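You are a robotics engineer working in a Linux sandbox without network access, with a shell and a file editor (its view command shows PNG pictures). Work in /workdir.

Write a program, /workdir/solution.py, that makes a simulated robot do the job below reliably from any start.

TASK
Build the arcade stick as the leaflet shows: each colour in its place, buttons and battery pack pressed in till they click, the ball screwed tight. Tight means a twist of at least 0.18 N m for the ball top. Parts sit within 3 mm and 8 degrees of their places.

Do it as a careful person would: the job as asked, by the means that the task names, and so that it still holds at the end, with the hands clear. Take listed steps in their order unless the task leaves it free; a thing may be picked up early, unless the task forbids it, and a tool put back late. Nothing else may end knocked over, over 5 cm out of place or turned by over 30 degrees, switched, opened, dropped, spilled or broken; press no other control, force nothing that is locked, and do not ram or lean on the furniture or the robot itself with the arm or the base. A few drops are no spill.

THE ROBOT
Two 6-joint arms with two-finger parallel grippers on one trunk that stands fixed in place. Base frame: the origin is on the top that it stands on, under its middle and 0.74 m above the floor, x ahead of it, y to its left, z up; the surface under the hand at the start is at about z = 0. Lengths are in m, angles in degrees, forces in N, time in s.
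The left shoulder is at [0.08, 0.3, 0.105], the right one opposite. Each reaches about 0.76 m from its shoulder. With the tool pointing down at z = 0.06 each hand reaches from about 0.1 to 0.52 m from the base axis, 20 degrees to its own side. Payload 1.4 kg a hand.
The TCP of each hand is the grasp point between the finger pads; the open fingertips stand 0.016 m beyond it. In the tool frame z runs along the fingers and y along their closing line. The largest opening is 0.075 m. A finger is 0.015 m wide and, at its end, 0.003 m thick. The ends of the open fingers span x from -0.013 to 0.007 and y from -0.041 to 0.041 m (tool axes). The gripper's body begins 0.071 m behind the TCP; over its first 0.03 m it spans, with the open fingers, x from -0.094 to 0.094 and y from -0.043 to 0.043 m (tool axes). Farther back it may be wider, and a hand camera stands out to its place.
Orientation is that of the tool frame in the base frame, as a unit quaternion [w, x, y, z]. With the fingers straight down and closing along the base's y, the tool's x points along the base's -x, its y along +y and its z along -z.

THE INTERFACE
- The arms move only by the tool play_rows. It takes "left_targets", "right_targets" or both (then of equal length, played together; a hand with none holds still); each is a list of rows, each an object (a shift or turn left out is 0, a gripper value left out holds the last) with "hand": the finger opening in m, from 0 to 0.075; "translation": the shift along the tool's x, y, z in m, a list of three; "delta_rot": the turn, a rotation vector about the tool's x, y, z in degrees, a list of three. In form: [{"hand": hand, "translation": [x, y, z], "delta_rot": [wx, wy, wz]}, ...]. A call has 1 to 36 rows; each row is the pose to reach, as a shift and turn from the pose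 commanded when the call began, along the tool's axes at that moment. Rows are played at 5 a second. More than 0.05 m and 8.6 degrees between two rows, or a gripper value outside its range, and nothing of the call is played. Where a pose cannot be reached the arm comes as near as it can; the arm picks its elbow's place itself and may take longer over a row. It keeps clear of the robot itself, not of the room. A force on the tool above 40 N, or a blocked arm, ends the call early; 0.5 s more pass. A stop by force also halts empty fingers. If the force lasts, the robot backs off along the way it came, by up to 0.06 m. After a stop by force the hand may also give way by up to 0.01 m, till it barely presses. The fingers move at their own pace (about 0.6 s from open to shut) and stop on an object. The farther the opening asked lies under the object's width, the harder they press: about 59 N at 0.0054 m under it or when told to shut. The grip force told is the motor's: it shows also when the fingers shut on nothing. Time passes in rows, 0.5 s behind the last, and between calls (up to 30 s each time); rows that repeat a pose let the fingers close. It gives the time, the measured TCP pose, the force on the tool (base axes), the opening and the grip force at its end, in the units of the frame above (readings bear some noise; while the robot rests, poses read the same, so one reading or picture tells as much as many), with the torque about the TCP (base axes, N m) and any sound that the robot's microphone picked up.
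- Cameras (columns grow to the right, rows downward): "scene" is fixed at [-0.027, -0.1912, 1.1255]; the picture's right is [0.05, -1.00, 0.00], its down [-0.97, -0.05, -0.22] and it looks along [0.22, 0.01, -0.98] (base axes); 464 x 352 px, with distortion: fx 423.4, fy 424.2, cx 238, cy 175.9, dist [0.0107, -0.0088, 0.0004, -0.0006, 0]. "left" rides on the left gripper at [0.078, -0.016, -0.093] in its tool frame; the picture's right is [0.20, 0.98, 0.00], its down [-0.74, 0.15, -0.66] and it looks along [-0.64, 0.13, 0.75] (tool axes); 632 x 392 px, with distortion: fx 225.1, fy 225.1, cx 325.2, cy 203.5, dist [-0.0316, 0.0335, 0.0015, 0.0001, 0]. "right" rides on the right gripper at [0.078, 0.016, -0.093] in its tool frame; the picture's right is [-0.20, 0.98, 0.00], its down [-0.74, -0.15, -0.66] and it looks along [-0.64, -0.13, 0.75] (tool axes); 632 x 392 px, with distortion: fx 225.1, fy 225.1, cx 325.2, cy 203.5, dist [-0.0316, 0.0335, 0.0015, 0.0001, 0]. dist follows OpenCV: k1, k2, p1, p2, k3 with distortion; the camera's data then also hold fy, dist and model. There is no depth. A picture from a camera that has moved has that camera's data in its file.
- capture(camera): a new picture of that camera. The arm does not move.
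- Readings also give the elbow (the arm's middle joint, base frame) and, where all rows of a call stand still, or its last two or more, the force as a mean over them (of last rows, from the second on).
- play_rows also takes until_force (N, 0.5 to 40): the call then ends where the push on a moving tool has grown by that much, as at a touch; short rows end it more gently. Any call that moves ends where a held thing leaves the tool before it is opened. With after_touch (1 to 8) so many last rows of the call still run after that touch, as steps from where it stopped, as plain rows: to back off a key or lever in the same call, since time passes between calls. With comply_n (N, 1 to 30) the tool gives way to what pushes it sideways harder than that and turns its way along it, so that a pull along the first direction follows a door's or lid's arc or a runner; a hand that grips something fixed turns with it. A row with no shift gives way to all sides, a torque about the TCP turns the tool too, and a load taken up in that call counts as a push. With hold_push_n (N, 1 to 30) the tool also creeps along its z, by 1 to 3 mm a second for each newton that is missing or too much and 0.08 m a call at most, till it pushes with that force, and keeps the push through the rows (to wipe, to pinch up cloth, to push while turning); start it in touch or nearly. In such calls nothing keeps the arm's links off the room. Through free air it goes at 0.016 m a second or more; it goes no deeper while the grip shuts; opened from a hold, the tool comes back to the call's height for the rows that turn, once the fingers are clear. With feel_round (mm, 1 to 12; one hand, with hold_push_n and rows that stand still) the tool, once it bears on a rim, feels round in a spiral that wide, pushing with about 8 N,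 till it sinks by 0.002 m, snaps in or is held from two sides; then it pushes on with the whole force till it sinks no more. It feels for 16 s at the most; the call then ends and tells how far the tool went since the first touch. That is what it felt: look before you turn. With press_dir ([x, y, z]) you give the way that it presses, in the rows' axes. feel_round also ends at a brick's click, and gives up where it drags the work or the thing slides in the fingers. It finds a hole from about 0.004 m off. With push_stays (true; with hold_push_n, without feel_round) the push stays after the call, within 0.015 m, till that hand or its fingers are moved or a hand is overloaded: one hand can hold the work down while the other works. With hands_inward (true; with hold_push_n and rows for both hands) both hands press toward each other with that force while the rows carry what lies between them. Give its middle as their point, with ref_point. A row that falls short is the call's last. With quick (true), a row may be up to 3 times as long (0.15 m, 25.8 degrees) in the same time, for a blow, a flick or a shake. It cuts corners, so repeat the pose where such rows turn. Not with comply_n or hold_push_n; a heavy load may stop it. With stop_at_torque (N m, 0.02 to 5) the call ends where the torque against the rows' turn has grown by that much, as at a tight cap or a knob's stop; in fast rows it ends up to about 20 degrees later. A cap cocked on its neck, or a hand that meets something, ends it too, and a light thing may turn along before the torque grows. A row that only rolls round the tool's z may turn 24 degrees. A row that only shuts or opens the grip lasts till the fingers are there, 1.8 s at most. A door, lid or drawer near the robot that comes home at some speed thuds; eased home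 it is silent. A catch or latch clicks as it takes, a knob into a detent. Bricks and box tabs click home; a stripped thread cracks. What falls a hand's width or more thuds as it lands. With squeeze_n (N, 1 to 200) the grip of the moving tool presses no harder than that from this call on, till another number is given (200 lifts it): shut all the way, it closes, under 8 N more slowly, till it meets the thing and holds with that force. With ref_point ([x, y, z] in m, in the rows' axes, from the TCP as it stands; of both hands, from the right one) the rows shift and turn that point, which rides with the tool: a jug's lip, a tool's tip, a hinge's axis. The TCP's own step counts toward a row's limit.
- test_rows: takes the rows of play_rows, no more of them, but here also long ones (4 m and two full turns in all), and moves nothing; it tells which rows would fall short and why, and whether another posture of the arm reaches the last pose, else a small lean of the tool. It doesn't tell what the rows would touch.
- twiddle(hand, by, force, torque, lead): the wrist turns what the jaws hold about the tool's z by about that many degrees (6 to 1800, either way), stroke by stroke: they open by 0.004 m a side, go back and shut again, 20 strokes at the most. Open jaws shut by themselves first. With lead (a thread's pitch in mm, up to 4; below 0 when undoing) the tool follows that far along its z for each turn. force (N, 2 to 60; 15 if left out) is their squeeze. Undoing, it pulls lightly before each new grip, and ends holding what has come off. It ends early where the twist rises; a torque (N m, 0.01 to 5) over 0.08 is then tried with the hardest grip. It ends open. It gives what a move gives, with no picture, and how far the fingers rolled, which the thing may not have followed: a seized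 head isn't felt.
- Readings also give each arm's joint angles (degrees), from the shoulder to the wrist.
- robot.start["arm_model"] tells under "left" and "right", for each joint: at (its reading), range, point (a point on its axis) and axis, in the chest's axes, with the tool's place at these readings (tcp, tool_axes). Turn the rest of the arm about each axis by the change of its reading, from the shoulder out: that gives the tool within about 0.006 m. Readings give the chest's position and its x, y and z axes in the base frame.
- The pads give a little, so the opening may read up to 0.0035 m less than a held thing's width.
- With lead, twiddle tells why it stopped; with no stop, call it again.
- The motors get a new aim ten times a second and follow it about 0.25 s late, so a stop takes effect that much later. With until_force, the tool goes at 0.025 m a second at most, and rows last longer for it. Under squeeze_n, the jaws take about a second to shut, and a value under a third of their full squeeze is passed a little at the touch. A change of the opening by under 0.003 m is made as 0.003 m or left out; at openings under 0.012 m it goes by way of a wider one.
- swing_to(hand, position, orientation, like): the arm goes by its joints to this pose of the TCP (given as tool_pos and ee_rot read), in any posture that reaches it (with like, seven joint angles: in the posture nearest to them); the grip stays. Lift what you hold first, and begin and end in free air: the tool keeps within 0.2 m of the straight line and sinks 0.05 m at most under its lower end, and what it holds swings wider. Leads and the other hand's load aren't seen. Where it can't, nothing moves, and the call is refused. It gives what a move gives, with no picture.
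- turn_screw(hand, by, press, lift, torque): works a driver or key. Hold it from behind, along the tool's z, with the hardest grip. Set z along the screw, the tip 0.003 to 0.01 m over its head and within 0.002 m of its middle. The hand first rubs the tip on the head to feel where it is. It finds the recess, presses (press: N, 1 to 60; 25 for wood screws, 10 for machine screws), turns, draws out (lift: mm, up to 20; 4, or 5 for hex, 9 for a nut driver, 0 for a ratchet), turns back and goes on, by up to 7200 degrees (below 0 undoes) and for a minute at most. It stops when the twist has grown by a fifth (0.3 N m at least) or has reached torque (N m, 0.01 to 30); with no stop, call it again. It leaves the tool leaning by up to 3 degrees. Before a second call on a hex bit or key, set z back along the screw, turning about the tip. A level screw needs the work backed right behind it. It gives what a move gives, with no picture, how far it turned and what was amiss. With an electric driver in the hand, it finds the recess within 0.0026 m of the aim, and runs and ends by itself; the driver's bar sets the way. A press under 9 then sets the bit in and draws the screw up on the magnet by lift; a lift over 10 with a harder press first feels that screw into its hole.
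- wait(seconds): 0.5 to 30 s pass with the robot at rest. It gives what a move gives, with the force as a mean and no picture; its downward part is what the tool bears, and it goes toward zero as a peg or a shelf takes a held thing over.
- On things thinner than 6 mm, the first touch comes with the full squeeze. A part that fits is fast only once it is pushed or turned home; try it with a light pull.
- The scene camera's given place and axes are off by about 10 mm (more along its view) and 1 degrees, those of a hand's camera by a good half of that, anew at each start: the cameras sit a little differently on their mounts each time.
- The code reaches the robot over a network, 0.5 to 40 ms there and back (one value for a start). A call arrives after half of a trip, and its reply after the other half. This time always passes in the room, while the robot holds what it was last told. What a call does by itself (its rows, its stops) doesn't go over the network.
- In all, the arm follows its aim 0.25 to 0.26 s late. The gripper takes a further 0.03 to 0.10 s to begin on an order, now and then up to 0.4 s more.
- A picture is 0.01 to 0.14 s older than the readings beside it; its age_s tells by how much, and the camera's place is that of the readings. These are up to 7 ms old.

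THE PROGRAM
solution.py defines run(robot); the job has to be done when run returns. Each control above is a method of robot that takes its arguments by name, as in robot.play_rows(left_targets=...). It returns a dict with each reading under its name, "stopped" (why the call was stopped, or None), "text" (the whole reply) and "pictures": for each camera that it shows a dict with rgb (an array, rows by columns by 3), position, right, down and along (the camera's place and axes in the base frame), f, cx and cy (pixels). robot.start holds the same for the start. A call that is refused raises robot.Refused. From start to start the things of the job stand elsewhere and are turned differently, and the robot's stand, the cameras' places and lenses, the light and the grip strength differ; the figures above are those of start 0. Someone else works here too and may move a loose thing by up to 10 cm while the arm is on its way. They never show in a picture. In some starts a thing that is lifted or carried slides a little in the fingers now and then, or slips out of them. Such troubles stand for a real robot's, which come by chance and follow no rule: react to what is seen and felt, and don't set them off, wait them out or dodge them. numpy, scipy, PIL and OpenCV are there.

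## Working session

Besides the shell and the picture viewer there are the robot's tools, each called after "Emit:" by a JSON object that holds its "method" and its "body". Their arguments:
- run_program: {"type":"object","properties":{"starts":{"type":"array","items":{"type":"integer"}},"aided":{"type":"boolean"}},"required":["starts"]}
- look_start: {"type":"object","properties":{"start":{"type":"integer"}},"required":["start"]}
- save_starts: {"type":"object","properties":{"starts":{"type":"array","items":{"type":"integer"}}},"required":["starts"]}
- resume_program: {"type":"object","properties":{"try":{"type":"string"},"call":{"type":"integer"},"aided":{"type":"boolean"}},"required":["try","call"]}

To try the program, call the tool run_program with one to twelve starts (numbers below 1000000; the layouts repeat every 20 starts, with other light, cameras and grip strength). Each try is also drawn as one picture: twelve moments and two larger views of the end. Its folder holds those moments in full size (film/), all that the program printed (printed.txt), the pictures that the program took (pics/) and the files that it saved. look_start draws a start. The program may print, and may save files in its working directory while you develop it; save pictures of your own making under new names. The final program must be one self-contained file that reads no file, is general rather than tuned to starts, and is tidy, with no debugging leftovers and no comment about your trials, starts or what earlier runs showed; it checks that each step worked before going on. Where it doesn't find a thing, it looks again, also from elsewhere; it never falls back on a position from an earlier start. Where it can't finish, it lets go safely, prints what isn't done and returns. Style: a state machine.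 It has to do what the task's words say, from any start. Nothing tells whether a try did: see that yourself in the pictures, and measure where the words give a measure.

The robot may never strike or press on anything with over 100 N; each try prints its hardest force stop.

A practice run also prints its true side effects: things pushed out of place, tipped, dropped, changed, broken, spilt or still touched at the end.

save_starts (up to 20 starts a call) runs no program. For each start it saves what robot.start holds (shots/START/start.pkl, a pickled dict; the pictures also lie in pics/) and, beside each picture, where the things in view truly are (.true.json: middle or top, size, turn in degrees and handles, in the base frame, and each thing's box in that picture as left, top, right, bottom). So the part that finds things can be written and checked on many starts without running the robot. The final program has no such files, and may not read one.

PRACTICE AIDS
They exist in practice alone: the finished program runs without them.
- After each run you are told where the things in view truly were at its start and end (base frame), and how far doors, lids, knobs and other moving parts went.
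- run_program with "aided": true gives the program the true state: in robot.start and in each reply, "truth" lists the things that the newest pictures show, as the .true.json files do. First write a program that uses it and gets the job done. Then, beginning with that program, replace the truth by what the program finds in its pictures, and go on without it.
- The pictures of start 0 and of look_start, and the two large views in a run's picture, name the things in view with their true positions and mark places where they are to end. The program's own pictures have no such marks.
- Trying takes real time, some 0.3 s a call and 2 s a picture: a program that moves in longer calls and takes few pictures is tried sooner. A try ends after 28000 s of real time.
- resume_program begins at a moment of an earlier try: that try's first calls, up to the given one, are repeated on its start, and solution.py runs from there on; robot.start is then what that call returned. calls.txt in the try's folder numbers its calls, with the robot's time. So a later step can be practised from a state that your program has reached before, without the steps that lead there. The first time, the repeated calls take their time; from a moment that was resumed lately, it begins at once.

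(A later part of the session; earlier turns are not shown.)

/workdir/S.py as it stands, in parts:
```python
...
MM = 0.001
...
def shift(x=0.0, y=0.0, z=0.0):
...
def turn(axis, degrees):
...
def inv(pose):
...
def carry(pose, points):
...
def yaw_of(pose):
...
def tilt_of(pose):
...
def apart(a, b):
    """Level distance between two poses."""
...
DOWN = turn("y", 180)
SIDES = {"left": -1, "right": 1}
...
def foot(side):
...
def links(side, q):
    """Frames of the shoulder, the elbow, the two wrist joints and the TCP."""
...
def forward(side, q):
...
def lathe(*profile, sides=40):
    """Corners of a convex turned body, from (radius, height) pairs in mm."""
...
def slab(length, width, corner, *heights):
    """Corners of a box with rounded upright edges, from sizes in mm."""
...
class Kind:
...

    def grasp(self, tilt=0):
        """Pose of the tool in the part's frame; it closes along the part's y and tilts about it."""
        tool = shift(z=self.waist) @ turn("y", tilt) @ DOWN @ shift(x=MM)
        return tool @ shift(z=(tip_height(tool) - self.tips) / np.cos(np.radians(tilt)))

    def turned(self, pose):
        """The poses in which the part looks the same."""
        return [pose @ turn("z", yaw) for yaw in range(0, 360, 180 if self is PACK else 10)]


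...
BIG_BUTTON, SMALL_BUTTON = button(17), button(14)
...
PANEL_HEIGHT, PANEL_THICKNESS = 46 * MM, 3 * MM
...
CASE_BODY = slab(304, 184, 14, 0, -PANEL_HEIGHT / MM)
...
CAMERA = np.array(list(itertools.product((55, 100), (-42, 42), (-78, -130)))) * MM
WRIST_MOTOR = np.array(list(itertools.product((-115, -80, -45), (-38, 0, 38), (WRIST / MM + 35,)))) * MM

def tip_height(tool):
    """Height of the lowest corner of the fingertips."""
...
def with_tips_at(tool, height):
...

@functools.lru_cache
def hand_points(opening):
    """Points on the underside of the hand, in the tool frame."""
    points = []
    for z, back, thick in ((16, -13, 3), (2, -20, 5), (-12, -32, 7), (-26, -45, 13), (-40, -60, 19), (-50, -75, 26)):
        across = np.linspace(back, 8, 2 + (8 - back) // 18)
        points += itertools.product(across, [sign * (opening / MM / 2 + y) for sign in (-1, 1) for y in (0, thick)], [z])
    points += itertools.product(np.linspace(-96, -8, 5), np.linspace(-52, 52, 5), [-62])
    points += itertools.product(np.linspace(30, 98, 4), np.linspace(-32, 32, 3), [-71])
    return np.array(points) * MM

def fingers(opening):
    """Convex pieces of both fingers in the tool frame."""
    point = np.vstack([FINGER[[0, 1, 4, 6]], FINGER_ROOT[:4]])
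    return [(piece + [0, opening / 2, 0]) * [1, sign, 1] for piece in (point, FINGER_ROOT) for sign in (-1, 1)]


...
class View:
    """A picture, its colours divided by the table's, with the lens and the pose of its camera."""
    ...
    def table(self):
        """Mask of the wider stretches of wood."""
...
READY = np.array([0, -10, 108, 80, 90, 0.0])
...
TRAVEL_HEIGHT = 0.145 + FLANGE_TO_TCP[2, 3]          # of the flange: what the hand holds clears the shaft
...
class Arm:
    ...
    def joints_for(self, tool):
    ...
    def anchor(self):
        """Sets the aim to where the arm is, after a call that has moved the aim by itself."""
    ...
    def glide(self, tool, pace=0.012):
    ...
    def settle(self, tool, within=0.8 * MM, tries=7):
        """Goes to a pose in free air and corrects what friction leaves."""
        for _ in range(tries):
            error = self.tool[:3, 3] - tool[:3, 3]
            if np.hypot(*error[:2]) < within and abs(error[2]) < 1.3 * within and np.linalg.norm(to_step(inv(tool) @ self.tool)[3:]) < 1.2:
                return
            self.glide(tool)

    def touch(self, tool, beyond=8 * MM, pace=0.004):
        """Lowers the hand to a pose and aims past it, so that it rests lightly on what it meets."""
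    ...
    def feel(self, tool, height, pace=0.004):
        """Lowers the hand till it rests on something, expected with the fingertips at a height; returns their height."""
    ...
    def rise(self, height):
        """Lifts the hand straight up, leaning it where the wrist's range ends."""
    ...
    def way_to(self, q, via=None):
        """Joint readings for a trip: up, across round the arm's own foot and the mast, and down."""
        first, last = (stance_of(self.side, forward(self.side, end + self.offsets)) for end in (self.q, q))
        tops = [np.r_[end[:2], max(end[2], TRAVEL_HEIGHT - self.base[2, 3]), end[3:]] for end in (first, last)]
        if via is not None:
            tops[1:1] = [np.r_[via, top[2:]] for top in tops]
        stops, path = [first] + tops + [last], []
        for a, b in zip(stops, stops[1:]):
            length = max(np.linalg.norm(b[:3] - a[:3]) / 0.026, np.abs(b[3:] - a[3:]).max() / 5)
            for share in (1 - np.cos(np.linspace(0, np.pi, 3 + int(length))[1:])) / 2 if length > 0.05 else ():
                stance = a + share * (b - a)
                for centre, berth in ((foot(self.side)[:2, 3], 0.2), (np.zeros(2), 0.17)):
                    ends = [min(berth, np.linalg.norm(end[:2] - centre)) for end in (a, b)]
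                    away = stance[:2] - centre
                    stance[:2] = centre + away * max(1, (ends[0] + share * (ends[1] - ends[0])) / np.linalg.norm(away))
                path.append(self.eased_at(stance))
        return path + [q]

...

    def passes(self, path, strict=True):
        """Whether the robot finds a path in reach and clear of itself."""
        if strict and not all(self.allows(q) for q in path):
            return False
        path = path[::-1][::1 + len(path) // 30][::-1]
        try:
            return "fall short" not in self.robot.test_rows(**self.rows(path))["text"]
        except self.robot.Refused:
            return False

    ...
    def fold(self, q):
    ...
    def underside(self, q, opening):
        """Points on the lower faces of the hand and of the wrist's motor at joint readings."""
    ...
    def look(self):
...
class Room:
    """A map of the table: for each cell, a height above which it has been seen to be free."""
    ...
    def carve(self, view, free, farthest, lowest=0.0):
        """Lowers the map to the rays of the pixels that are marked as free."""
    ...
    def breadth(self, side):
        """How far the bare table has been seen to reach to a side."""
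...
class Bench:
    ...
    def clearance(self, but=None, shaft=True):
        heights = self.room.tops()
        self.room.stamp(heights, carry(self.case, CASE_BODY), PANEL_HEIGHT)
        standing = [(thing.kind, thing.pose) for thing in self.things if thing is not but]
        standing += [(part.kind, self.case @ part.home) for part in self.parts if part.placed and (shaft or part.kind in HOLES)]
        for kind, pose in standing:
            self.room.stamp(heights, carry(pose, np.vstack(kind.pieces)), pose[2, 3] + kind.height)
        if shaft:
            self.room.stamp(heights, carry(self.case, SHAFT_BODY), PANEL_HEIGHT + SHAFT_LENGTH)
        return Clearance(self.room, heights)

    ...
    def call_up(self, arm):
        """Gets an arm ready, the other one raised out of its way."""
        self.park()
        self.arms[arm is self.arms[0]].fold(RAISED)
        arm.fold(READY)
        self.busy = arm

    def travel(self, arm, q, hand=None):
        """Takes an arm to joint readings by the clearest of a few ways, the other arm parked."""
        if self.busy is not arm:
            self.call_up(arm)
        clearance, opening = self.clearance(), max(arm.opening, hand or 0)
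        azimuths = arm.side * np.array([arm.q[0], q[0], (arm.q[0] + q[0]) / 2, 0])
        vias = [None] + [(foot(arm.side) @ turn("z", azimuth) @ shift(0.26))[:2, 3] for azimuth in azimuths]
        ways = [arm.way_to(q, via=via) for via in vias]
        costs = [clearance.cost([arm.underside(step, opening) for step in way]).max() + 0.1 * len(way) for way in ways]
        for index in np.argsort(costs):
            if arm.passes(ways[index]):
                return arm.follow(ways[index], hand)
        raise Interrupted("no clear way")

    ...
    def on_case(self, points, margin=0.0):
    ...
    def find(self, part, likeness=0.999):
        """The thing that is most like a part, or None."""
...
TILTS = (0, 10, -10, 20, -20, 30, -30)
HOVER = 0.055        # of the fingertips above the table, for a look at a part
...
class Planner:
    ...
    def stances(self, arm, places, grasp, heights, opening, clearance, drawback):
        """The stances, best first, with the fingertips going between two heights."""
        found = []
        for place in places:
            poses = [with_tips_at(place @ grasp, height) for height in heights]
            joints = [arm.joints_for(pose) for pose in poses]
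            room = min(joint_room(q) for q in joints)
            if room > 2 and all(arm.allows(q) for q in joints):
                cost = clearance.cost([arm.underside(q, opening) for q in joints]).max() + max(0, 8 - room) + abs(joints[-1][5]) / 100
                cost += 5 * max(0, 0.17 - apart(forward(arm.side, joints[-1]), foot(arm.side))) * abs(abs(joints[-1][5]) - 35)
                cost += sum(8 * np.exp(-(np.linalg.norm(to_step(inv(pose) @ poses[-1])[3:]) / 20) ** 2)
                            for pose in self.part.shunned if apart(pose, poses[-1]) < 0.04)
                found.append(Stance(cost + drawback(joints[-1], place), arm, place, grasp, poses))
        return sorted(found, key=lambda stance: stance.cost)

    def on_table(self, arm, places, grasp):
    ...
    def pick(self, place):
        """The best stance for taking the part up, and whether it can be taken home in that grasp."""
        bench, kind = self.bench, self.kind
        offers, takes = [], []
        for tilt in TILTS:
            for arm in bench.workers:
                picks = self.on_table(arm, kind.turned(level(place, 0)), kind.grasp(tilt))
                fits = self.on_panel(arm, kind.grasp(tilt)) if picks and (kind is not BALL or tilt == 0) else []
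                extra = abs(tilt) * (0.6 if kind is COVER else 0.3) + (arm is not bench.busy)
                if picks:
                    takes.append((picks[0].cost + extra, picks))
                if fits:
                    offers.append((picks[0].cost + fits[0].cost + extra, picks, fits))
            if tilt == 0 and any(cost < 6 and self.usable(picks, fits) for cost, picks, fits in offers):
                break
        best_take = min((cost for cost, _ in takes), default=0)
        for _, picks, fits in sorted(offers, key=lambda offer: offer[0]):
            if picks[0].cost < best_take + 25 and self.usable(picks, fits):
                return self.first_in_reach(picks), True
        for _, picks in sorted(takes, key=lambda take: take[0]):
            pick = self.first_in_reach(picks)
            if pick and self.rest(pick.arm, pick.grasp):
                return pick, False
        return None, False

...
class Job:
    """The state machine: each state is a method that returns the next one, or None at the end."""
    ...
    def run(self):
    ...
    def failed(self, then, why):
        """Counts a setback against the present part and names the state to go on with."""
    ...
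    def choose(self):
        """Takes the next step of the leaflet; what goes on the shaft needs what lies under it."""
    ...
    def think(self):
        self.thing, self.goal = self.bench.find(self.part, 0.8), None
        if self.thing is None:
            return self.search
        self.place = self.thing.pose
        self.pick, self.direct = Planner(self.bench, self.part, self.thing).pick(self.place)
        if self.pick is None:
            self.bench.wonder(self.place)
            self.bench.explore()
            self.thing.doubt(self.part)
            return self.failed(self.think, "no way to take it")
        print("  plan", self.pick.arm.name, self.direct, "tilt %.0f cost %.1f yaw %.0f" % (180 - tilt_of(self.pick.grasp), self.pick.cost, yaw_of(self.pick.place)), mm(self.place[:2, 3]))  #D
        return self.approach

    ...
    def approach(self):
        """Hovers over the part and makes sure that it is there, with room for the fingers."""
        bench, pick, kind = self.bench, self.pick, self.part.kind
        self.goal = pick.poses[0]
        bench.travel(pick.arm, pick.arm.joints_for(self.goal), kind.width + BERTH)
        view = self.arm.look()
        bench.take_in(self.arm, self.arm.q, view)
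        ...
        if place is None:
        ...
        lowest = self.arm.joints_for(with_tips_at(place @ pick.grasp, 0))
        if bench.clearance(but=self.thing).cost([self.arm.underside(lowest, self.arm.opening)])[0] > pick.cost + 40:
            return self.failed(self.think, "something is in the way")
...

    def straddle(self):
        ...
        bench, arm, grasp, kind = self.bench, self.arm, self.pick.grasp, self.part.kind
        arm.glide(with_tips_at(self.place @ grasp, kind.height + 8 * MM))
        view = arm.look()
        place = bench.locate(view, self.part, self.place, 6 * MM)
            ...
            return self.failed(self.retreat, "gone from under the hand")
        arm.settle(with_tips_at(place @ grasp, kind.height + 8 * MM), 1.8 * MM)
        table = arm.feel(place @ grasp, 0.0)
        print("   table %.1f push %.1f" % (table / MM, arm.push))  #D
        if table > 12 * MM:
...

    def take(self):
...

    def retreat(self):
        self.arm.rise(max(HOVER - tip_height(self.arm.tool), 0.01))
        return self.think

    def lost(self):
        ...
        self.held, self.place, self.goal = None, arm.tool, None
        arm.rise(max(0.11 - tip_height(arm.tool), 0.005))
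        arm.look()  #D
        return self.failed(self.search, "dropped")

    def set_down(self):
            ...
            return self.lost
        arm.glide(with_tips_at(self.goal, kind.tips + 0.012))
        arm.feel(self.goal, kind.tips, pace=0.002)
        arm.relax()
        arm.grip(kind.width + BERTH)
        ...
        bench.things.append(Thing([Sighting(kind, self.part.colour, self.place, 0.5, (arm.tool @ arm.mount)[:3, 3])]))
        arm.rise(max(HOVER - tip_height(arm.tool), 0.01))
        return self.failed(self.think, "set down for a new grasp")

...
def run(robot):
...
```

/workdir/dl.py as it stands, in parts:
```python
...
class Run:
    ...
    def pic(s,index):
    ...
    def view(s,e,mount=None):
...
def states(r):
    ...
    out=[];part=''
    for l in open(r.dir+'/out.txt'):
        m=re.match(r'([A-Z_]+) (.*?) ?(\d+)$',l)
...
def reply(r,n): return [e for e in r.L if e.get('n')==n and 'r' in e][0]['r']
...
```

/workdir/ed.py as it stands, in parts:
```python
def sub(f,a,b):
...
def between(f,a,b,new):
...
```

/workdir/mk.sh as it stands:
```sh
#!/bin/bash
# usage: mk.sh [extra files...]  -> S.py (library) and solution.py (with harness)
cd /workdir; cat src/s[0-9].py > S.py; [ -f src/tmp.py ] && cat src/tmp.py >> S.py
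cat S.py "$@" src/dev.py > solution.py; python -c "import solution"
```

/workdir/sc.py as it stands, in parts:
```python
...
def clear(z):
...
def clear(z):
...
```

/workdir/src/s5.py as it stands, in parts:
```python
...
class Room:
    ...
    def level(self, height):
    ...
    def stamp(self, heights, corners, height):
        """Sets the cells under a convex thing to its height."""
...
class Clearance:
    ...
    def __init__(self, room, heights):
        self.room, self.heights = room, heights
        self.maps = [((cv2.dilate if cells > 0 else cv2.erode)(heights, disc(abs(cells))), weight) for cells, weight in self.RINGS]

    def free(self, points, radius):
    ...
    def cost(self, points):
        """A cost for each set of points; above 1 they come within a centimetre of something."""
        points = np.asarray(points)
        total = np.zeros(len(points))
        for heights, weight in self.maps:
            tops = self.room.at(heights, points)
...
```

```bash
cd /workdir && cat src/s3.py
```

```text
# ---------------------------------------------------------------- pictures

NEUTRAL = (-0.16, 0.42)   # log(red / green) and log(blue / green) of a grey thing, the table's taken off
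HUES = {"red": (-44, 8, 0.6), "pink": (8, 43, 0.36), "purple": (43, 85, 0.5), "blue": (105, 156, 0.45), "teal": (156, 200, 0.45),
        "green": (200, 252, 0.55), "yellow": (262, 285, 1.15), "orange": (285, 316, 1.05)}
SHADES = {"white": (0.6, 9), "grey": (0.25, 1.3), "black": (0, 0.6)}   # brightness, the table's being 1


class View:
    """A picture, its colours divided by the table's, with the lens and the pose of its camera."""

    def __init__(self, picture, wood=None):
        self.focal = np.array([picture["f"], picture.get("fy", picture["f"])])
        self.centre = np.array([picture["cx"], picture["cy"]])
        self.dist = np.array(picture.get("dist", np.zeros(5)), float)
        self.pose = shift(*picture["position"])
        axes = np.array([picture["right"], picture["down"], picture["along"]], float)
        self.pose[:3, :3] = Rotation.from_matrix(axes.T).as_matrix()
        rgb = cv2.GaussianBlur(picture["rgb"].astype(np.float32), (0, 0), 0.7)
        self.wood = table_colour(rgb) if wood is None else wood
        self.rgb = rgb / self.wood
        self.hidden = np.zeros(rgb.shape[:2], np.uint8)   # what the robot or the case hides
        self.case = np.zeros(rgb.shape[:2], bool)

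    def colours(self):
        """Masks of the table and of the kit's colours; white, grey and black share one."""
        r, g, b = np.moveaxis(cv2.GaussianBlur(self.rgb, (0, 0), 0.8) + 0.03, 2, 0)
        red, blue = np.log(r / g), np.log(b / g)
        hue, strength = np.degrees(np.arctan2(blue - NEUTRAL[1], red - NEUTRAL[0])), np.hypot(red - NEUTRAL[0], blue - NEUTRAL[1])
        masks = {name: ((hue - low) % 360 < high - low) & (strength > least) for name, (low, high, least) in HUES.items()}
        masks["wood"] = (red > -0.09) & (red < 0.22) & (blue > -0.6) & (blue < 0.15) & (g > 0.28)
        masks["plain"] = ((strength < 0.3) | ((g < 0.28) & (strength < 0.7))) & ~masks["wood"]
        return masks

    def table(self):
        """Mask of the wider stretches of wood."""
        mask = cv2.morphologyEx((self.colours["wood"] & (self.hidden == 0)).astype(np.uint8), cv2.MORPH_OPEN, disc(2))
        _, labels, stats, _ = cv2.connectedComponentsWithStats(mask)
        return (stats[:, cv2.CC_STAT_AREA] > 1200)[labels] & (mask > 0)

    def pixels(self, points):
        """Pixels of points in the camera's frame; those behind it land far outside."""
        depth = np.maximum(points[..., 2], 1e-3)
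        x, y = points[..., 0] / depth, points[..., 1] / depth
        k1, k2, p1, p2, k3 = self.dist
        r2 = np.minimum(x * x + y * y, 3.5)
        gain = 1 + r2 * (k1 + r2 * (k2 + r2 * k3))
        xy = np.clip(x * y, -2, 2)
        bent = np.stack([x * gain + 2 * p1 * xy + p2 * (r2 + 2 * np.minimum(x * x, r2)),
                         y * gain + 2 * p2 * xy + p1 * (r2 + 2 * np.minimum(y * y, r2))], -1)
        return np.clip(bent * self.focal + self.centre, -4000, 4000)

    def project(self, points):
        return self.pixels(carry(inv(self.pose), points))

    def on_level(self, pixel, height):
        """Where the ray of a pixel meets a level plane, or None."""
        lens = np.array([[self.focal[0], 0, self.centre[0]], [0, self.focal[1], self.centre[1]], [0, 0, 1]])
        ray = self.pose[:3, :3] @ np.r_[cv2.undistortPoints(np.array([[pixel]], float), lens, self.dist).ravel(), 1]
        if ray[2] > -0.2 * np.linalg.norm(ray):
            return None
        return self.pose[:3, 3] + ray * (height - self.pose[2, 3]) / ray[2]

    def covered(self, pieces, grow=0):
        """Mask of convex pieces given in the camera's frame."""
        mask = np.zeros_like(self.hidden)
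        for piece in pieces:
            if piece[:, 2].min() > 0.01:
                hull = cv2.convexHull(self.pixels(piece).astype(np.float32))
                cv2.fillConvexPoly(mask, np.round(hull * 16).astype(np.int32), 1, shift=4)
        return cv2.dilate(mask, disc(grow)) if grow else mask


def disc(radius):
    return cv2.getStructuringElement(cv2.MORPH_ELLIPSE, (2 * radius + 1,) * 2)


def sample(image, pixels, outside=None):
    """Values of an image at an array of pixels; beyond its rim the given value, else the rim's."""
    flat = pixels.reshape(-1, 2).astype(np.float32)
    grid = np.pad(flat, ((0, -len(flat) % 256 + 256), (0, 0))).reshape(-1, 256, 2)
    values = cv2.remap(image, grid, None, cv2.INTER_NEAREST if image.dtype == np.uint8 else cv2.INTER_LINEAR,
                       borderMode=cv2.BORDER_REPLICATE if outside is None else cv2.BORDER_CONSTANT, borderValue=outside or 0)
    return values.reshape((-1,) + image.shape[2:])[:len(flat)].reshape(pixels.shape[:-1] + image.shape[2:])


def table_colour(rgb):
    """The usual colour of the wooden top: the commonest of the picture's warm colours."""
    pixels = rgb[::3, ::3].reshape(-1, 3) + 1
    warmth, redness = np.log(pixels[:, 0] / pixels[:, 2]), np.log(pixels[:, 0] / pixels[:, 1])
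    wooden = (warmth > 0.5) & (warmth < 1.5) & (redness > 0.08) & (redness < 0.5) & (pixels[:, 1] > 50)
    return np.median(pixels[wooden] if wooden.sum() > 200 else pixels, axis=0).astype(np.float32)


# ---------------------------------------------------------------- fitting outlines
# An outline is an array of edge points, each with four vectors: its place, the way along the edge,
# the way out of the thing, and the mix of colours that is higher inside than outside.

DARK = -np.ones(3) / 3
ANY = np.zeros(3)      # an edge between any two colours
NOT_RED = np.array([-1.0, 0, 0])
TONES = {"red": (0.55, -0.65, -0.1), "yellow": (0.25, 0.3, -0.7), "green": (-0.8, 0.55, 0), "blue": (-0.75, 0, 0.45),
         "orange": (0.55, -0.1, -0.6), "purple": (0, -0.8, 0.5), "pink": (0.1, -0.75, 0.65), "teal": (-0.8, 0.35, 0.15),
         "white": (-0.45, 0, 0.8), "grey": (-1, 0, 0.6), "black": DARK}


def edge(start, end, count, outward, tone):
    places = start + np.outer((np.arange(count) + 0.5) / count, end - start)
    return np.stack(np.broadcast_arrays(places, end - start, outward, tone), 1)


def loop(corners, spacing, tone):
    """Evenly spread edge points round a convex polygon."""
    sides = np.roll(corners, -1, 0) - corners
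    lengths = np.linalg.norm(sides, axis=1)
    ends = np.cumsum(lengths)
    along = np.linspace(0, ends[-1], max(12, int(ends[-1] / spacing)), endpoint=False)
    side = np.searchsorted(ends, along, side="right")
    places = corners[side] + sides[side] * (1 - (ends[side] - along) / lengths[side])[:, None]
    return np.stack(np.broadcast_arrays(places, sides[side], places - corners.mean(0), tone), 1)


def silhouette(pose, piece, spacing, tone):
    """Outline of a convex piece at a pose in the camera's frame."""
    seen = carry(pose, piece)
    if seen[:, 2].min() < 0.01:
        return np.zeros((0, 4, 3))
    hull = cv2.convexHull((1000 * seen[:, :2] / seen[:, 2:]).astype(np.float32), returnPoints=False)
    return loop(piece[hull.ravel()], spacing, tone)


def in_picture(view, pose, outline, pieces):
    """The visible points of an outline, with their pixels and outward normals."""
    places, along, outward = (outline[:, i] for i in range(3))
    pixels = view.pixels(carry(pose, places))
    along, outward = (view.pixels(carry(pose, places + 1e-4 * way / np.linalg.norm(way, axis=1)[:, None])) - pixels
                      for way in (along, outward))
    normals = along[:, ::-1] * [1, -1] / (np.linalg.norm(along, axis=1)[:, None] + 1e-12)
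    normals *= np.sign((normals * outward).sum(1))[:, None]
    visible = (sample(view.hidden, pixels + 3 * normals, 1) == 0) & (sample(view.hidden, pixels - 3 * normals, 1) == 0)
    if pieces:
        visible &= sample(view.covered([carry(pose, piece) for piece in pieces]), pixels + 2 * normals) == 0
    return outline[visible], pixels[visible], normals[visible]


def contrast(differences, tones):
    return np.where(tones.any(-1), (differences * tones).sum(-1), 0.6 * np.linalg.norm(differences, axis=-1))


def nearest_edges(view, pixels, normals, tones, reach):
    """Offset along each normal to the most telling edge, and whether there is one."""
    step = 0.5 if reach < 7 else 1.0
    offsets = np.arange(-reach - 4 * step, reach + 4.5 * step, step)
    beside = np.array([-1.0, 0, 1])[:, None] * (normals[:, None, None, ::-1] * [1, -1])
    profiles = sample(view.rgb, pixels[:, None, None] + offsets[:, None, None] * normals[:, None, None] + beside).mean(2)
    drop = contrast(-ndimage.gaussian_filter1d(profiles, 1.3, axis=1, order=1, mode="nearest") / step, tones[:, None])
    before, here, after, offsets = drop[:, 2:-4], drop[:, 3:-3], drop[:, 4:-2], offsets[3:-3]
    peaks = np.where((here >= before) & (here >= after) & (here > 0.01), here, 0)
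    best = (np.sqrt(peaks) * np.exp(-0.5 * (offsets / reach) ** 2)).argmax(1)
    a, b, c, peak = (values[np.arange(len(best)), best] for values in (before, here, after, peaks))
    return offsets[best] + step * np.clip((a - c) / (2 * (a - 2 * b + c) - 1e-9), -1, 1), peak > 0


@dataclass
class Fit:
    pose: np.ndarray    # in the camera's frame
    hits: int           # outline points that lie on an edge of the picture
    share: float        # their share of the visible ones

    def beats(self, share):
        """Whether its share is above a given one, by more than a small outline may owe to chance."""
        return self.share > share + 10 / (1 + self.hits)


def fit_outline(sights, expected, leeway, reaches, start=None):
    """Pose in the camera's frame that lays outlines on the edges of pictures.

    sights: pairs of a view and a function that gives the outline and the hiding pieces at a pose.
    leeway: how far the pose may well differ from the expected one, along and about its own axes.
    """
    pose = expected if start is None else start
    leeway, nudges = np.asarray(leeway, float), np.diag([1e-5] * 3 + [1e-2] * 3)
    misses, seen = np.zeros(0), 0
    for reach in reaches:
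        matches, seen = [], 0
        for view, model in sights:
            outline, pixels, normals = in_picture(view, pose, *model(pose))
            if len(outline):
                offsets, found = nearest_edges(view, pixels, normals, outline[:, 3], reach)
                matches.append((view, outline[found, 0], (pixels + offsets[:, None] * normals)[found], normals[found]))
                seen += len(outline)
        if not matches:
            return Fit(pose, 0, 0.0)

        def miss(trial):
            return np.concatenate([((view.pixels(carry(trial, places)) - targets) * normals).sum(1)
                                   for view, places, targets, normals in matches])

        misses = miss(pose)
        slopes = np.stack([(miss(pose @ from_step(nudge)) - misses) / nudge.sum() for nudge in nudges], 1)
        off, step = to_step(inv(expected) @ pose), np.zeros(6)
        for scale in reach * np.array([0.6, 0.4, 0.25, 0.25]):
            weights = 1 / (1 + ((misses + slopes @ step) / scale) ** 2) / (0.5 + scale) ** 2
            stiffness = slopes.T @ (slopes * weights[:, None]) + np.diag(leeway ** -2)
            step = -np.linalg.solve(stiffness, slopes.T @ (weights * misses) + off / leeway ** 2)
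        pose = pose @ from_step(step)
        misses = miss(pose)
    hits = int((np.abs(misses) < 0.9).sum())
    return Fit(pose, hits, hits / max(seen, 1))


def likely_poses(sights, expected, spans, counts, gap, how_many):
    """The poses of a grid round the expected one where the outlines show the best contrast."""
    axes = [np.linspace(-span, span, count) if count > 1 else [0.0] for span, count in zip(spans, counts)]
    steps = np.array(list(itertools.product(*axes)))
    poses = np.tile(np.eye(4), (len(steps), 1, 1))
    poses[:, :3, :3], poses[:, :3, 3] = Rotation.from_rotvec(steps[:, 3:], degrees=True).as_matrix(), steps[:, :3]
    poses = (expected @ poses).astype(np.float32)
    score = np.zeros(len(poses))
    for view, model in sights:
        outline, _, normals = in_picture(view, expected, *model(expected))
        every = 1 + len(outline) // 150
        outline, normals = outline[::every], normals[::every]
        smooth = cv2.GaussianBlur(view.rgb, (0, 0), gap / 2.5)
        pixels = view.pixels(outline[:, 0].astype(np.float32) @ poses[:, :3, :3].transpose(0, 2, 1) + poses[:, None, :3, 3])
        inner, outer = sample(smooth, pixels - gap * normals), sample(smooth, pixels + gap * normals)
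        score += np.tanh(contrast(inner - outer, outline[:, 3]) / 0.12).sum(1)
    grid = score.reshape(counts)
    score[(grid < ndimage.maximum_filter(grid, 3)).ravel()] = -np.inf
    return [poses[i].astype(float) for i in np.argsort(-score)[:how_many]]


def finger_model(side, opening):
    """The edges of both fingers that stand out against what lies beyond them."""
    lines = []
    for sign in (-1, 1):
        corners = (FINGER + [0, opening / 2, 0]) * [1, sign, 1]
        spans = [(0, 1, 0.2, 0.8, 2, (0, 0, 1)), (1, 2, 0.05, 0.85, 8, (0, sign, 0)), (2, 3, 0.1, 0.9, 10, (0, sign, 0))]
        if opening / 2 - 0.016 * sign * side > 0.008 and opening > 0.03:
            spans += [(0, 4, 0.15, 0.85, 4, (0, 0, 1)), (4, 5, 0.05, 0.85, 14, (0, -sign, 0))]
        for a, b, begin, end, count, outward in spans:
            way = corners[b] - corners[a]
            lines.append(edge(corners[a] + begin * way, corners[a] + end * way, count, np.array(outward, float), DARK))
    outline = np.vstack(lines)
    return lambda pose: (outline, [])


def part_model(kind, tone=ANY):
    """A part's silhouette and the edges within it."""
    spacing = min(2 * MM, kind.radius / 7)
    creases = [loop(crease, spacing, ANY) for crease in kind.creases]

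    def model(pose):
        outline = np.vstack([silhouette(pose, piece, spacing, ANY) for piece in kind.pieces] + creases)
        eye = inv(pose)[:3, 3]
        outline = outline[~kind.hides(outline[:, 0], eye)]
        across = np.cross(outline[:, 1], eye - outline[:, 0])
        across *= (1.2 * MM * np.sign((across * outline[:, 2]).sum(1)) / np.linalg.norm(across, axis=1))[:, None]
        beyond = outline[:, 0] + across + 0.5 * (outline[:, 0] - eye)
        outline[~kind.hides(beyond, eye), 3] = tone
        return outline, []

    return model


def case_model(parts):
    """The panel's rim, its open holes and the coloured parts that sit in it."""
    rim = loop(PANEL, 8 * MM, NOT_RED)
    holes, seated = [], []
    for part in parts:
        if part.placed:
            pieces = part.kind.pieces[1:] if part.kind in HOLES else part.kind.pieces
            seated += [(carry(part.home, piece), part.colour) for piece in pieces]
        elif part.kind in HOLES:
            holes.append(loop(HOLES[part.kind] + np.r_[part.home[:2, 3], 0], 4 * MM, DARK))

    def model(pose):
        lower = rim.copy()
        facing = np.cross(rim[:, 1], inv(pose)[:3, 3] - rim[:, 0])[:, 2] < 0
        lower[facing, 0, 2] -= PANEL_THICKNESS
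        bright = [silhouette(pose, piece, 5 * MM, np.array(TONES[colour])) for piece, colour in seated if colour not in ("black", "grey")]
        return np.vstack([lower] + holes + bright), [piece for piece, _ in seated] + [SHAFT_BODY]

    return model


def fit_mount(side, views):
    """Pose of a hand's camera in its tool frame, from the fingers in pictures given with their openings."""
    sights = [(view, finger_model(side, opening)) for view, opening in views]
    for view, _ in views:
        view.hidden[:] = 0
    nominal = inv(camera_mount(side))
    starts = likely_poses(sights[:4], nominal, [0.018] * 3 + [0] * 3, [21] * 3 + [1] * 3, 3, 4)
    fits = [fit_outline(sights, nominal, [0.01] * 3 + [0.25] * 3, (6, 4, 3, 2), start) for start in starts]
    return max(fits, key=lambda fit: fit.hits)


def fit_case(view, parts, case, wide):
    """Pose of the case in a hand's view, looked for close to the expected one or widely round it."""
    sights, expected = [(view, case_model(parts))], inv(view.pose) @ case
    leeway = [0.03] * 3 + [4] * 3
    if not wide:
        return fit_outline(sights, expected, leeway, (10, 6, 4, 2.5, 2))
    starts = likely_poses(sights, expected, [0.05, 0.05, 0.015, 0, 0, 9], [21, 21, 3, 1, 1, 7], 5, 6)
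    fits = [fit_outline(sights, expected, leeway, (16, 12, 9, 6, 4, 2.5, 2), start) for start in starts]
    return max(fits, key=lambda fit: fit.hits)


@dataclass(eq=False)
class Sighting:
    kind: Kind
    colour: str
    pose: np.ndarray
    score: float      # how well the part explains the picture, from 0 to 1
    eye: np.ndarray   # place of the camera

    @property
    def worth(self):
        return self.score / (0.1 + np.linalg.norm(self.eye - self.pose[:3, 3]))

    @property
    def vote(self):
        """Near views and those from the side tell shapes apart best."""
        way = self.eye - self.pose[:3, 3]
        return self.score * (way[:2] @ way[:2] + 0.05 * way[2] ** 2) / (way @ way) ** 2


class Thing:
    """A loose part, taken for what its sightings vote for."""

    def __init__(self, rivals):
        self.votes, self.sightings = collections.Counter(), {}
        self.add(rivals)

    def add(self, rivals):
        for seen in rivals:
            key = seen.kind, seen.colour
            self.votes[key] += seen.vote
            if seen.worth >= 0.9 * self.sightings.get(key, seen).worth:
                self.sightings[key] = seen
        best = self.sightings[max(self.votes, key=self.votes.get)]
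        self.kind, self.colour, self.pose, self.worth = best.kind, best.colour, best.pose, best.worth

    def doubt(self, part):
        """Notes that it didn't behave as that part would."""
        self.votes[part.kind, part.colour] *= 0.7
        self.worth *= 0.5

    def likeness(self, part):
        return self.votes[part.kind, part.colour] / max(self.votes.values())


def family(colour):
    return colour if colour in HUES else "plain"


def judge(view, kind, colour, fit, least_shown=0.7):
    """How well a fitted part explains the picture, from 0 to 1, and the share of wood round it."""
    mask = view.covered([carry(fit.pose, piece) for piece in kind.pieces])
    shown = view.hidden == 0
    inside, ring = (cv2.erode(mask, disc(2)) > 0) & shown, (cv2.dilate(mask, disc(5)) > cv2.dilate(mask, disc(2))) & shown & ~view.case
    if inside.sum() < 15 or ring.sum() < 15 or fit.hits < 10:
        return 0.0, 0.0
    if mask[[0, -1]].any() or mask[:, [0, -1]].any() or shown[mask > 0].mean() < least_shown:
        return 0.0, 0.0
    low, high = SHADES.get(colour, (0, 9))
    fill = view.colours[family(colour)][inside].mean() * (low < np.percentile(view.rgb[inside, 1], 70) < high)
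    return fit.share * min(1, fill / 0.6), view.colours["wood"][ring].mean()


def fit_standing(view, kind, colour, pose, reaches=(8, 5, 3, 2), rise=0.002):
    """Fits a part that stands near a pose, its height in doubt by the given rise."""
    leeway = [0.01, 0.01, rise, 0.01, 0.01, 15 if kind is PACK else 0.01]
    return fit_outline([(view, part_model(kind, TONES[colour]))], inv(view.pose) @ pose, leeway, reaches)


def locate(view, kind, colour, place, span):
    """Pose of a part that stands within a span of a place and at its height, or None."""
    count = 1 + 2 * round(span / (2 * MM))
    starts = likely_poses([(view, part_model(kind, TONES[colour]))], inv(view.pose) @ place, [span, span, 0, 0, 0, 16],
                          [count, count, 1, 1, 1, 9 if kind is PACK else 1], 2.5, 3)
    fits = [fit_standing(view, kind, colour, view.pose @ start, (4, 3, 2), 1e-4) for start in starts]
    scores = [judge(view, kind, colour, fit, 0.25)[0] for fit in fits]
    best = max(range(len(fits)), key=lambda index: scores[index] * fits[index].hits)
    print("   locate", np.round(scores, 2), [fit.hits for fit in fits], mm((view.pose @ fits[best].pose - place)[:3, 3]))  #D
    return level(view.pose @ fits[best].pose, place[2, 3]) if scores[best] > 0.35 else None


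def fit_held(view, kind, expected):
    """Pose in the camera's frame of a part between the fingers, which may have slid along them or pivoted."""
    sights, pivot = [(view, part_model(kind))], shift(z=kind.waist)
    firm, slid, pivoted = ([x, 0.0005, z, 0.3, tilt, 0.3] for x, z, tilt in ((0.004, 0.0005, 0.5), (0.01, 0.005, 0.5), (0.01, 0.005, 8)))
    guesses = [(1.0, expected, firm, 0), (0.75, expected, slid, 0.008)]
    if kind in (BIG_BUTTON, PACK):
        guesses += [(0.65, expected @ pivot @ turn("y", tilt) @ inv(pivot), pivoted, 0.008) for tilt in (-36, -24, -12, 12, 24, 36)]
    fits = [(trust, fit_outline(sights, pose, leeway, (4, 3, 2), start)) for trust, pose, leeway, drop in guesses
            for start in likely_poses(sights, pose, [0.008, 0, drop, 0, 0, 0], [11, 1, 9 if drop else 1, 1, 1, 1], 2, 2)]
    return max(fits, key=lambda pair: pair[0] * pair[1].hits * pair[1].share)[1]


def blobs(view, colour):
    """Middles and areas of the patches of a colour beside the case."""
    own, found = view.colours[family(colour)] & (view.hidden == 0) & ~view.case, []
    for low, high in {(0, 9), {"white": (0.8, 9), "black": (0, 0.3)}.get(colour, (0, 9))}:
        mask = cv2.morphologyEx((own & (view.rgb[..., 1] > low) & (view.rgb[..., 1] < high)).astype(np.uint8), cv2.MORPH_CLOSE, disc(2))
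        _, _, stats, middles = cv2.connectedComponentsWithStats(cv2.morphologyEx(mask, cv2.MORPH_OPEN, disc(2)))
        found += [(middle, area) for middle, area in zip(middles[1:], stats[1:, cv2.CC_STAT_AREA])
                  if all(np.linalg.norm(middle - other) > 2 for other, _ in found)]
    return found


def detect(view, wanted):
    """For each thing on the table, sightings of the wanted (kind, colour) pairs that it may be, best first."""
    sightings = [explain(view, kind, colour, *blob) for kind, colour in wanted for blob in blobs(view, colour)]
    found = []
    for seen in sorted(filter(None, sightings), key=lambda seen: -seen.score):
        rivals = next((rivals for rivals in found if is_same(rivals[0], seen, view)), None)
        if rivals is None and seen.score > 0.45:
            found.append([seen])
        elif rivals and all((rival.kind, rival.colour) != (seen.kind, seen.colour) for rival in rivals):
            rivals.append(seen)
    return found


def is_same(one, other, view):
    """Whether two sightings of like colour fall together, on the table or along the line of sight."""
    first, second = (carry(inv(view.pose) @ seen.pose, np.array([0, 0, seen.kind.height / 2])) for seen in (one, other))
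    aside = np.linalg.norm(np.cross(first, second)) / np.linalg.norm(first)
    near = apart(one.pose, other.pose) < 0.02 or (aside < 0.012 and apart(one.pose, other.pose) < 0.06)
    return near and family(one.colour) == family(other.colour)


def explain(view, kind, colour, middle, area):
    """The sighting of a part that best explains a blob, or None."""
    place = view.on_level(middle, 0.55 * kind.height)
    if place is None or np.linalg.norm(place - view.pose[:3, 3]) > 0.45:
        return None
    tries = []
    for yaw in range(0, 180, 30) if kind is PACK else (0,):
        pose = shift(*place[:2]) @ turn("z", yaw)
        size = view.covered([carry(inv(view.pose) @ pose, piece) for piece in kind.pieces]).sum()
        if 0.3 < area / (1 + size) < 1.5:
            fit = fit_standing(view, kind, colour, pose, (12, 8, 5, 3, 2) if size > 2000 else (8, 5, 3, 2))
            score, wood = judge(view, kind, colour, fit)
            pose = view.pose @ fit.pose
            score *= min(1, wood / (0.4 if colour in HUES else 0.6)) * (abs(pose[2, 3]) < 0.01) * (0.75 if kind is BALL else 1)
            score *= min(1, 2 * fit.hits / len(part_model(kind)(fit.pose)[0])) if score else 0
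            tries.append(Sighting(kind, colour, pose, score, view.pose[:3, 3]))
    return max(tries, key=lambda seen: seen.score, default=None)


def is_gone(view, thing):
    """Whether a view shows bare table where a part was seen."""
    pose = inv(view.pose) @ thing.pose
    mask = view.covered([carry(pose, piece) for piece in thing.kind.pieces], 3) > 0
    if np.linalg.norm(pose[:3, 3]) > 0.35 or mask[[0, -1]].any() or mask[:, [0, -1]].any() or not mask.any():
        return False
    return (view.colours["wood"] & (view.hidden == 0))[mask].mean() > 0.85
```

```bash
cd /workdir && cat > wall.py <<'E'
from dl import *
for st,n in ((51,387),(42,701),(43,0),(53,0),(46,0)):
    r=Run(15,st)
    sc=[i+1 for i,e in enumerate(r.caps) if e['kw']['camera']=='scene'][0]
    v=View(r.pic(sc)); room=Room(); room.carve(v,v.table(),2); b=[room.breadth(s) for s in(-1,1)]
    for e in r.looks[8:]:
        if e['n']>70 and e['who'] in('visit','approach'): w=r.view(e); room.carve(w,w.table(),.5)
    cal=[l for l in open(r.dir+'/out.txt') if l.startswith('cal right')][0]; x=np.array(re.findall(r'-?\d+\.\d*',cal),float)
    print(st,np.array(b),[room.breadth(s) for s in(-1,1)],x)
    if n:
        q=np.delete(reply(r,n)['right_joint angles'],2)+x[3:]; F=shift(*x[:3]*1e-3)@np.array(links(1,q))
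        print('  elbow',F[1][1,3],'wrist',F[2][1,3],'flange',F[3][1,3],'motor',carry(F[2],WRIST_MOTOR)[:,1].min(),'hand',carry(F[4],hand_points(.048))[:,1].min())
E
python wall.py
```

```text
51 [0.72 0.43] [np.float64(0.7150000000000001), np.float64(0.43819999999999704)] [ 7.1   0.98  0.43  0.19  0.19  0.5   2.46 -0.88 -0.99]
  elbow -0.27777143053458225 wrist -0.3768680771654186 flange -0.372919341360507 motor -0.4510405431575644 hand -0.4322182389108328
42 [0.48 0.53] [np.float64(0.5150000000000001), np.float64(0.5499999999999999)] [-50.34  -2.93   0.4   -1.22   0.11  -0.07  -0.49   0.84  -0.25]
  elbow -0.26847534762722236 wrist -0.45985295999527803 flange -0.45507990666837245 motor -0.5648089604211972 hand -0.5143583912009791
43 [0.69 0.42] [np.float64(0.6900000000000002), np.float64(0.42999999999999994)] [ 4.48  1.31  0.62 -0.56  0.15 -0.09 -1.62 -0.12  1.33]
53 [0.84 0.41] [np.float64(0.8300000000000001), np.float64(0.43534999999999846)] [17.66  4.23 -1.52  0.04 -0.27  0.66  3.54 -0.78  1.79]
46 [0.67 0.46] [np.float64(0.6600000000000001), np.float64(0.46499999999999997)] [ -2.15 -16.89   0.13  -0.57  -0.01   0.11  -0.38   1.2   -0.03]
```

```bash
cd /workdir && cat ed.py && python - <<'E'
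from ed import *
# --- grasp with lean
between('s2','    def grasp(self, tilt=0):','    def turned(self, pose):','''    def grasp(self, tilt=0, lean=0):
        """Pose of the tool in the part's frame; it closes along the part's y, tilts about it and leans about its x."""
        tool = shift(z=self.waist) @ turn("x", lean) @ turn("y", tilt) @ DOWN @ shift(x=MM)
        slant = self.width / 2 * abs(tool[2, 1])
        return tool @ shift(z=(max(self.tips - slant, slant) - tip_height(tool)) / tool[2, 2])

''')
sub('s2','''def fingers(opening):''','''@functools.lru_cache
def hand_balls(side, opening):
    """Balls that fill the gripper and its camera: middles in the tool frame, and radii."""
    pad = opening / MM / 2
    half = (3, pad + 1, 11, 4), (0, pad + 3, -12, 8), (-3, pad + 9, -45, 13), (-5, 37, -63, 16), (-40, 35, -68, 18), (-75, 34, -70, 20)
    return np.array([(x, sign * y, z, r) for x, y, z, r in half for sign in (-1, 1)] + [(83, 18 * side, -101, 18), (40, 9 * side, -95, 6)]) * MM


def fingers(opening):''')
sub('s2','''WRIST_MOTOR =''','''FOOT_PLATE, FOOT_SWEEP = slab(72, 200, 4, 0), lathe((70, 0))
WRIST_MOTOR =''')
sub('s4','''    def passes(self, path, strict=True):''','''    def crowding(self, q, opening):
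        """A cost for bringing the hand near the arm's own foot, shoulder and upper arm, or near the other arm's foot."""
        balls, own, other = hand_balls(self.side, round(opening, 3)), foot(self.side)[:3, 3], foot(-self.side)[:3, 3]
        gap = 0.05
        for angles in (q, q + self.offsets):
            shoulder, elbow, _, _, tool = links(self.side, angles)
            middles = carry(tool, balls[:, :3])
            for a, b, radius in ((own * [1, 1, 0], own, 0.038), (own, shoulder[:3, 3], 0.045), (shoulder[:3, 3], elbow[:3, 3], 0.031),
                                 (other * [1, 1, 0], other * [1, 1, 3], 0.06)):
                along = np.clip((middles - a) @ (b - a) / ((b - a) @ (b - a)), 0, 1)
                gap = min(gap, (np.linalg.norm(middles - a - along[:, None] * (b - a), axis=1) - radius - balls[:, 3]).min())
        return np.interp(gap, (-0.05, 0.003, 0.01, 0.02, 0.05), (1000, 120, 36, 6, 0))

    def passes(self, path, strict=True):''')
sub('s4','''        tops = [np.r_[end[:2], max(end[2], TRAVEL_HEIGHT - self.base[2, 3]), end[3:]] for end in (first, last)]''',
'''        tops = [np.r_[end[:2], max(end[2], TRAVEL_HEIGHT - self.base[2, 3]), min(end[3], 180), end[4:]] for end in (first, last)]''')
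sub('s4','''        for _ in range(tries):
            error =''','''        for attempt in range(tries):
            error =''')
sub('s4','''                return
            self.glide(tool)
''','''                return
            if attempt == 3 and np.linalg.norm(error) > 2.5 * MM:
                self.anchor()
            self.glide(tool)
''')
sub('s5','''        self.room, self.heights = room, heights
''','''        self.room, self.heights = room, heights
        self.walls = [(side, room.breadth(side)) for side in SIDES.values()]
''')
sub('s5','''        total = np.zeros(len(points))
''','''        total = sum(6000 * np.maximum(0, (-side * points[..., 1]).max(1) + 0.01 - breadth) for side, breadth in self.walls)
''')
sub('s6','''        self.room.stamp(heights, carry(self.case, CASE_BODY), PANEL_HEIGHT)
''','''        for arm, (corners, height) in itertools.product(self.arms, ((FOOT_SWEEP, 0), (FOOT_PLATE, 0.006))):
            self.room.stamp(heights, carry(arm.base @ foot(arm.side), corners), height)
        self.room.stamp(heights, carry(self.case, CASE_BODY), PANEL_HEIGHT)
''')
sub('s6','''        arm.fold(READY)
        self.busy = arm
''','''        arm.fold(READY)
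        arm.anchor()
        self.busy = arm
''')
sub('s6','''        costs = [clearance.cost([arm.underside(step, opening) for step in way]).max() + 0.1 * len(way) for way in ways]
''','''        costs = [clearance.of_arm(arm, way, opening) + 0.1 * len(way) for way in ways]
''')
open('src/s5.py','a').write('''
    def of_arm(self, arm, path, opening):
        """The worst cost along a path of joint readings, the arm's own body included."""
        return self.cost([arm.underside(q, opening) for q in path]).max() + max(arm.crowding(q, opening) for q in path)
''')
sub('s7','''                cost = clearance.cost([arm.underside(q, opening) for q in joints]).max() + max(0, 8 - room) + abs(joints[-1][5]) / 100
                cost += 5 * max(0, 0.17 - apart(forward(arm.side, joints[-1]), foot(arm.side))) * abs(abs(joints[-1][5]) - 35)
''','''                cost = clearance.of_arm(arm, joints, opening) + max(0, 8 - room) + abs(joints[-1][5]) / 100
''')
sub('s7','''        best_take = min((cost for cost, _ in takes), default=0)
''','''        if min((cost for cost, _ in takes), default=np.inf) > 10:
            leaning = [self.on_table(arm, kind.turned(level(place, 0)), kind.grasp(tilt, lean))
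                       for arm in bench.workers for tilt in TILTS for lean in (-10, 10)]
            takes += [(picks[0].cost + 0.3 * (180 - tilt_of(picks[0].grasp)), picks) for picks in leaning if picks]
        best_take = min((cost for cost, _ in takes), default=0)
''')
sub('s7','''        for _, picks, fits in sorted(offers, key=lambda offer: offer[0]):
            if picks[0].cost < best_take + 25 and''','''        for _, picks, fits in sorted(offers, key=lambda offer: offer[0])[:8]:
            if picks[0].cost < best_take + 12 and''')
sub('s7','''        for _, picks in sorted(takes, key=lambda take: take[0]):''','''        for _, picks in sorted(takes, key=lambda take: take[0])[:8]:''')
sub('s8','''        if bench.clearance(but=self.thing).cost([self.arm.underside(lowest, self.arm.opening)])[0] > pick.cost + 40:''',
'''        if bench.clearance(but=self.thing).of_arm(self.arm, [lowest], self.arm.opening) > pick.cost + 40:''')
sub('s8','''        arm.glide(with_tips_at(self.place @ grasp, kind.height + 8 * MM))
''','''        slant = arm.opening / 2 * abs(grasp[2, 1])
        arm.glide(with_tips_at(self.place @ grasp, kind.height + slant + 8 * MM))
''')
sub('s8','''        arm.settle(with_tips_at(place @ grasp, kind.height + 8 * MM), 1.8 * MM)
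        table = arm.feel(place @ grasp, 0.0)
''','''        arm.settle(with_tips_at(place @ grasp, kind.height + slant + 8 * MM), 1.8 * MM)
        table = arm.feel(place @ grasp, slant) - slant
''')
sub('s8','''        arm.glide(with_tips_at(self.goal, kind.tips + 0.012))
        arm.feel(self.goal, kind.tips, pace=0.002)
''','''        tips = tip_height(inv(self.held))
        arm.glide(with_tips_at(self.goal, tips + 0.012))
        arm.feel(self.goal, tips, pace=0.002)
''')
sub('s8','''        if arm:
            arm.rise(max(0.11 - tip_height(arm.tool), 0.005))
''','''        if arm:
            self.clear(arm)
''')
sub('s8','''    def retreat(self):
        self.arm.rise(max(HOVER - tip_height(self.arm.tool), 0.01))
        return self.think
''','''    def clear(self, arm):
        """Lifts a hand clear of the loose parts and, over the case, of the shaft."""
        height = 0.11 if self.bench.on_case(arm.tool[None, :3, 3], 0.01)[0] else HOVER
        if height > tip_height(arm.tool) + 5 * MM:
            arm.rise(height - tip_height(arm.tool))

    def retreat(self):
        self.clear(self.arm)
        return self.think
''')
sub('s8','''        arm.rise(max(0.11 - tip_height(arm.tool), 0.005))
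        arm.look()  #D''','''        self.clear(arm)
        arm.look()  #D''')
sub('s8','''        arm.rise(max(HOVER - tip_height(arm.tool), 0.01))
        return self.failed(self.think, "set down''','''        self.clear(arm)
        return self.failed(self.think, "set down''')
sub('s8','''"tilt %.0f cost %.1f yaw %.0f" % (180 - tilt_of(self.pick.grasp), self.pick.cost, yaw_of(self.pick.place))''','''"tilt %.0f lean %.0f cost %.1f yaw %.0f" % (180 - tilt_of(self.pick.grasp), 57.3 * self.pick.grasp[2, 1], self.pick.cost, yaw_of(self.pick.place)), self.arm.joints_for(self.pick.poses[1]).round()''')
E
cat > src/x7.py <<'E'

def experiment(robot):
    """only the parts near a foot"""
    job=Job(robot); choose=job.choose
    def only():
        if not getattr(job,'sifted',0):
            job.sifted=1
            for p in job.bench.parts:
                t=job.bench.find(p,.8)
                if t is not None and min(apart(t.pose,a.base@foot(a.side)) for a in job.bench.arms)>.165 or (t is None and p.kind is not BIG_BUTTON): p.done=True
        return choose()
    job.choose=only; job.run()
E
./mk.sh src/x7.py
```

```text
def sub(f,a,b):
    f='/workdir/src/'+f+'.py'; s=open(f).read(); assert a in s,(f,a); open(f,'w').write(s.replace(a,b))
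def between(f,a,b,new):
    f='/workdir/src/'+f+'.py'; s=open(f).read(); i=s.index(a); j=s.index(b,i+1) if b else len(s); open(f,'w').write(s[:i]+new+s[j:])
```

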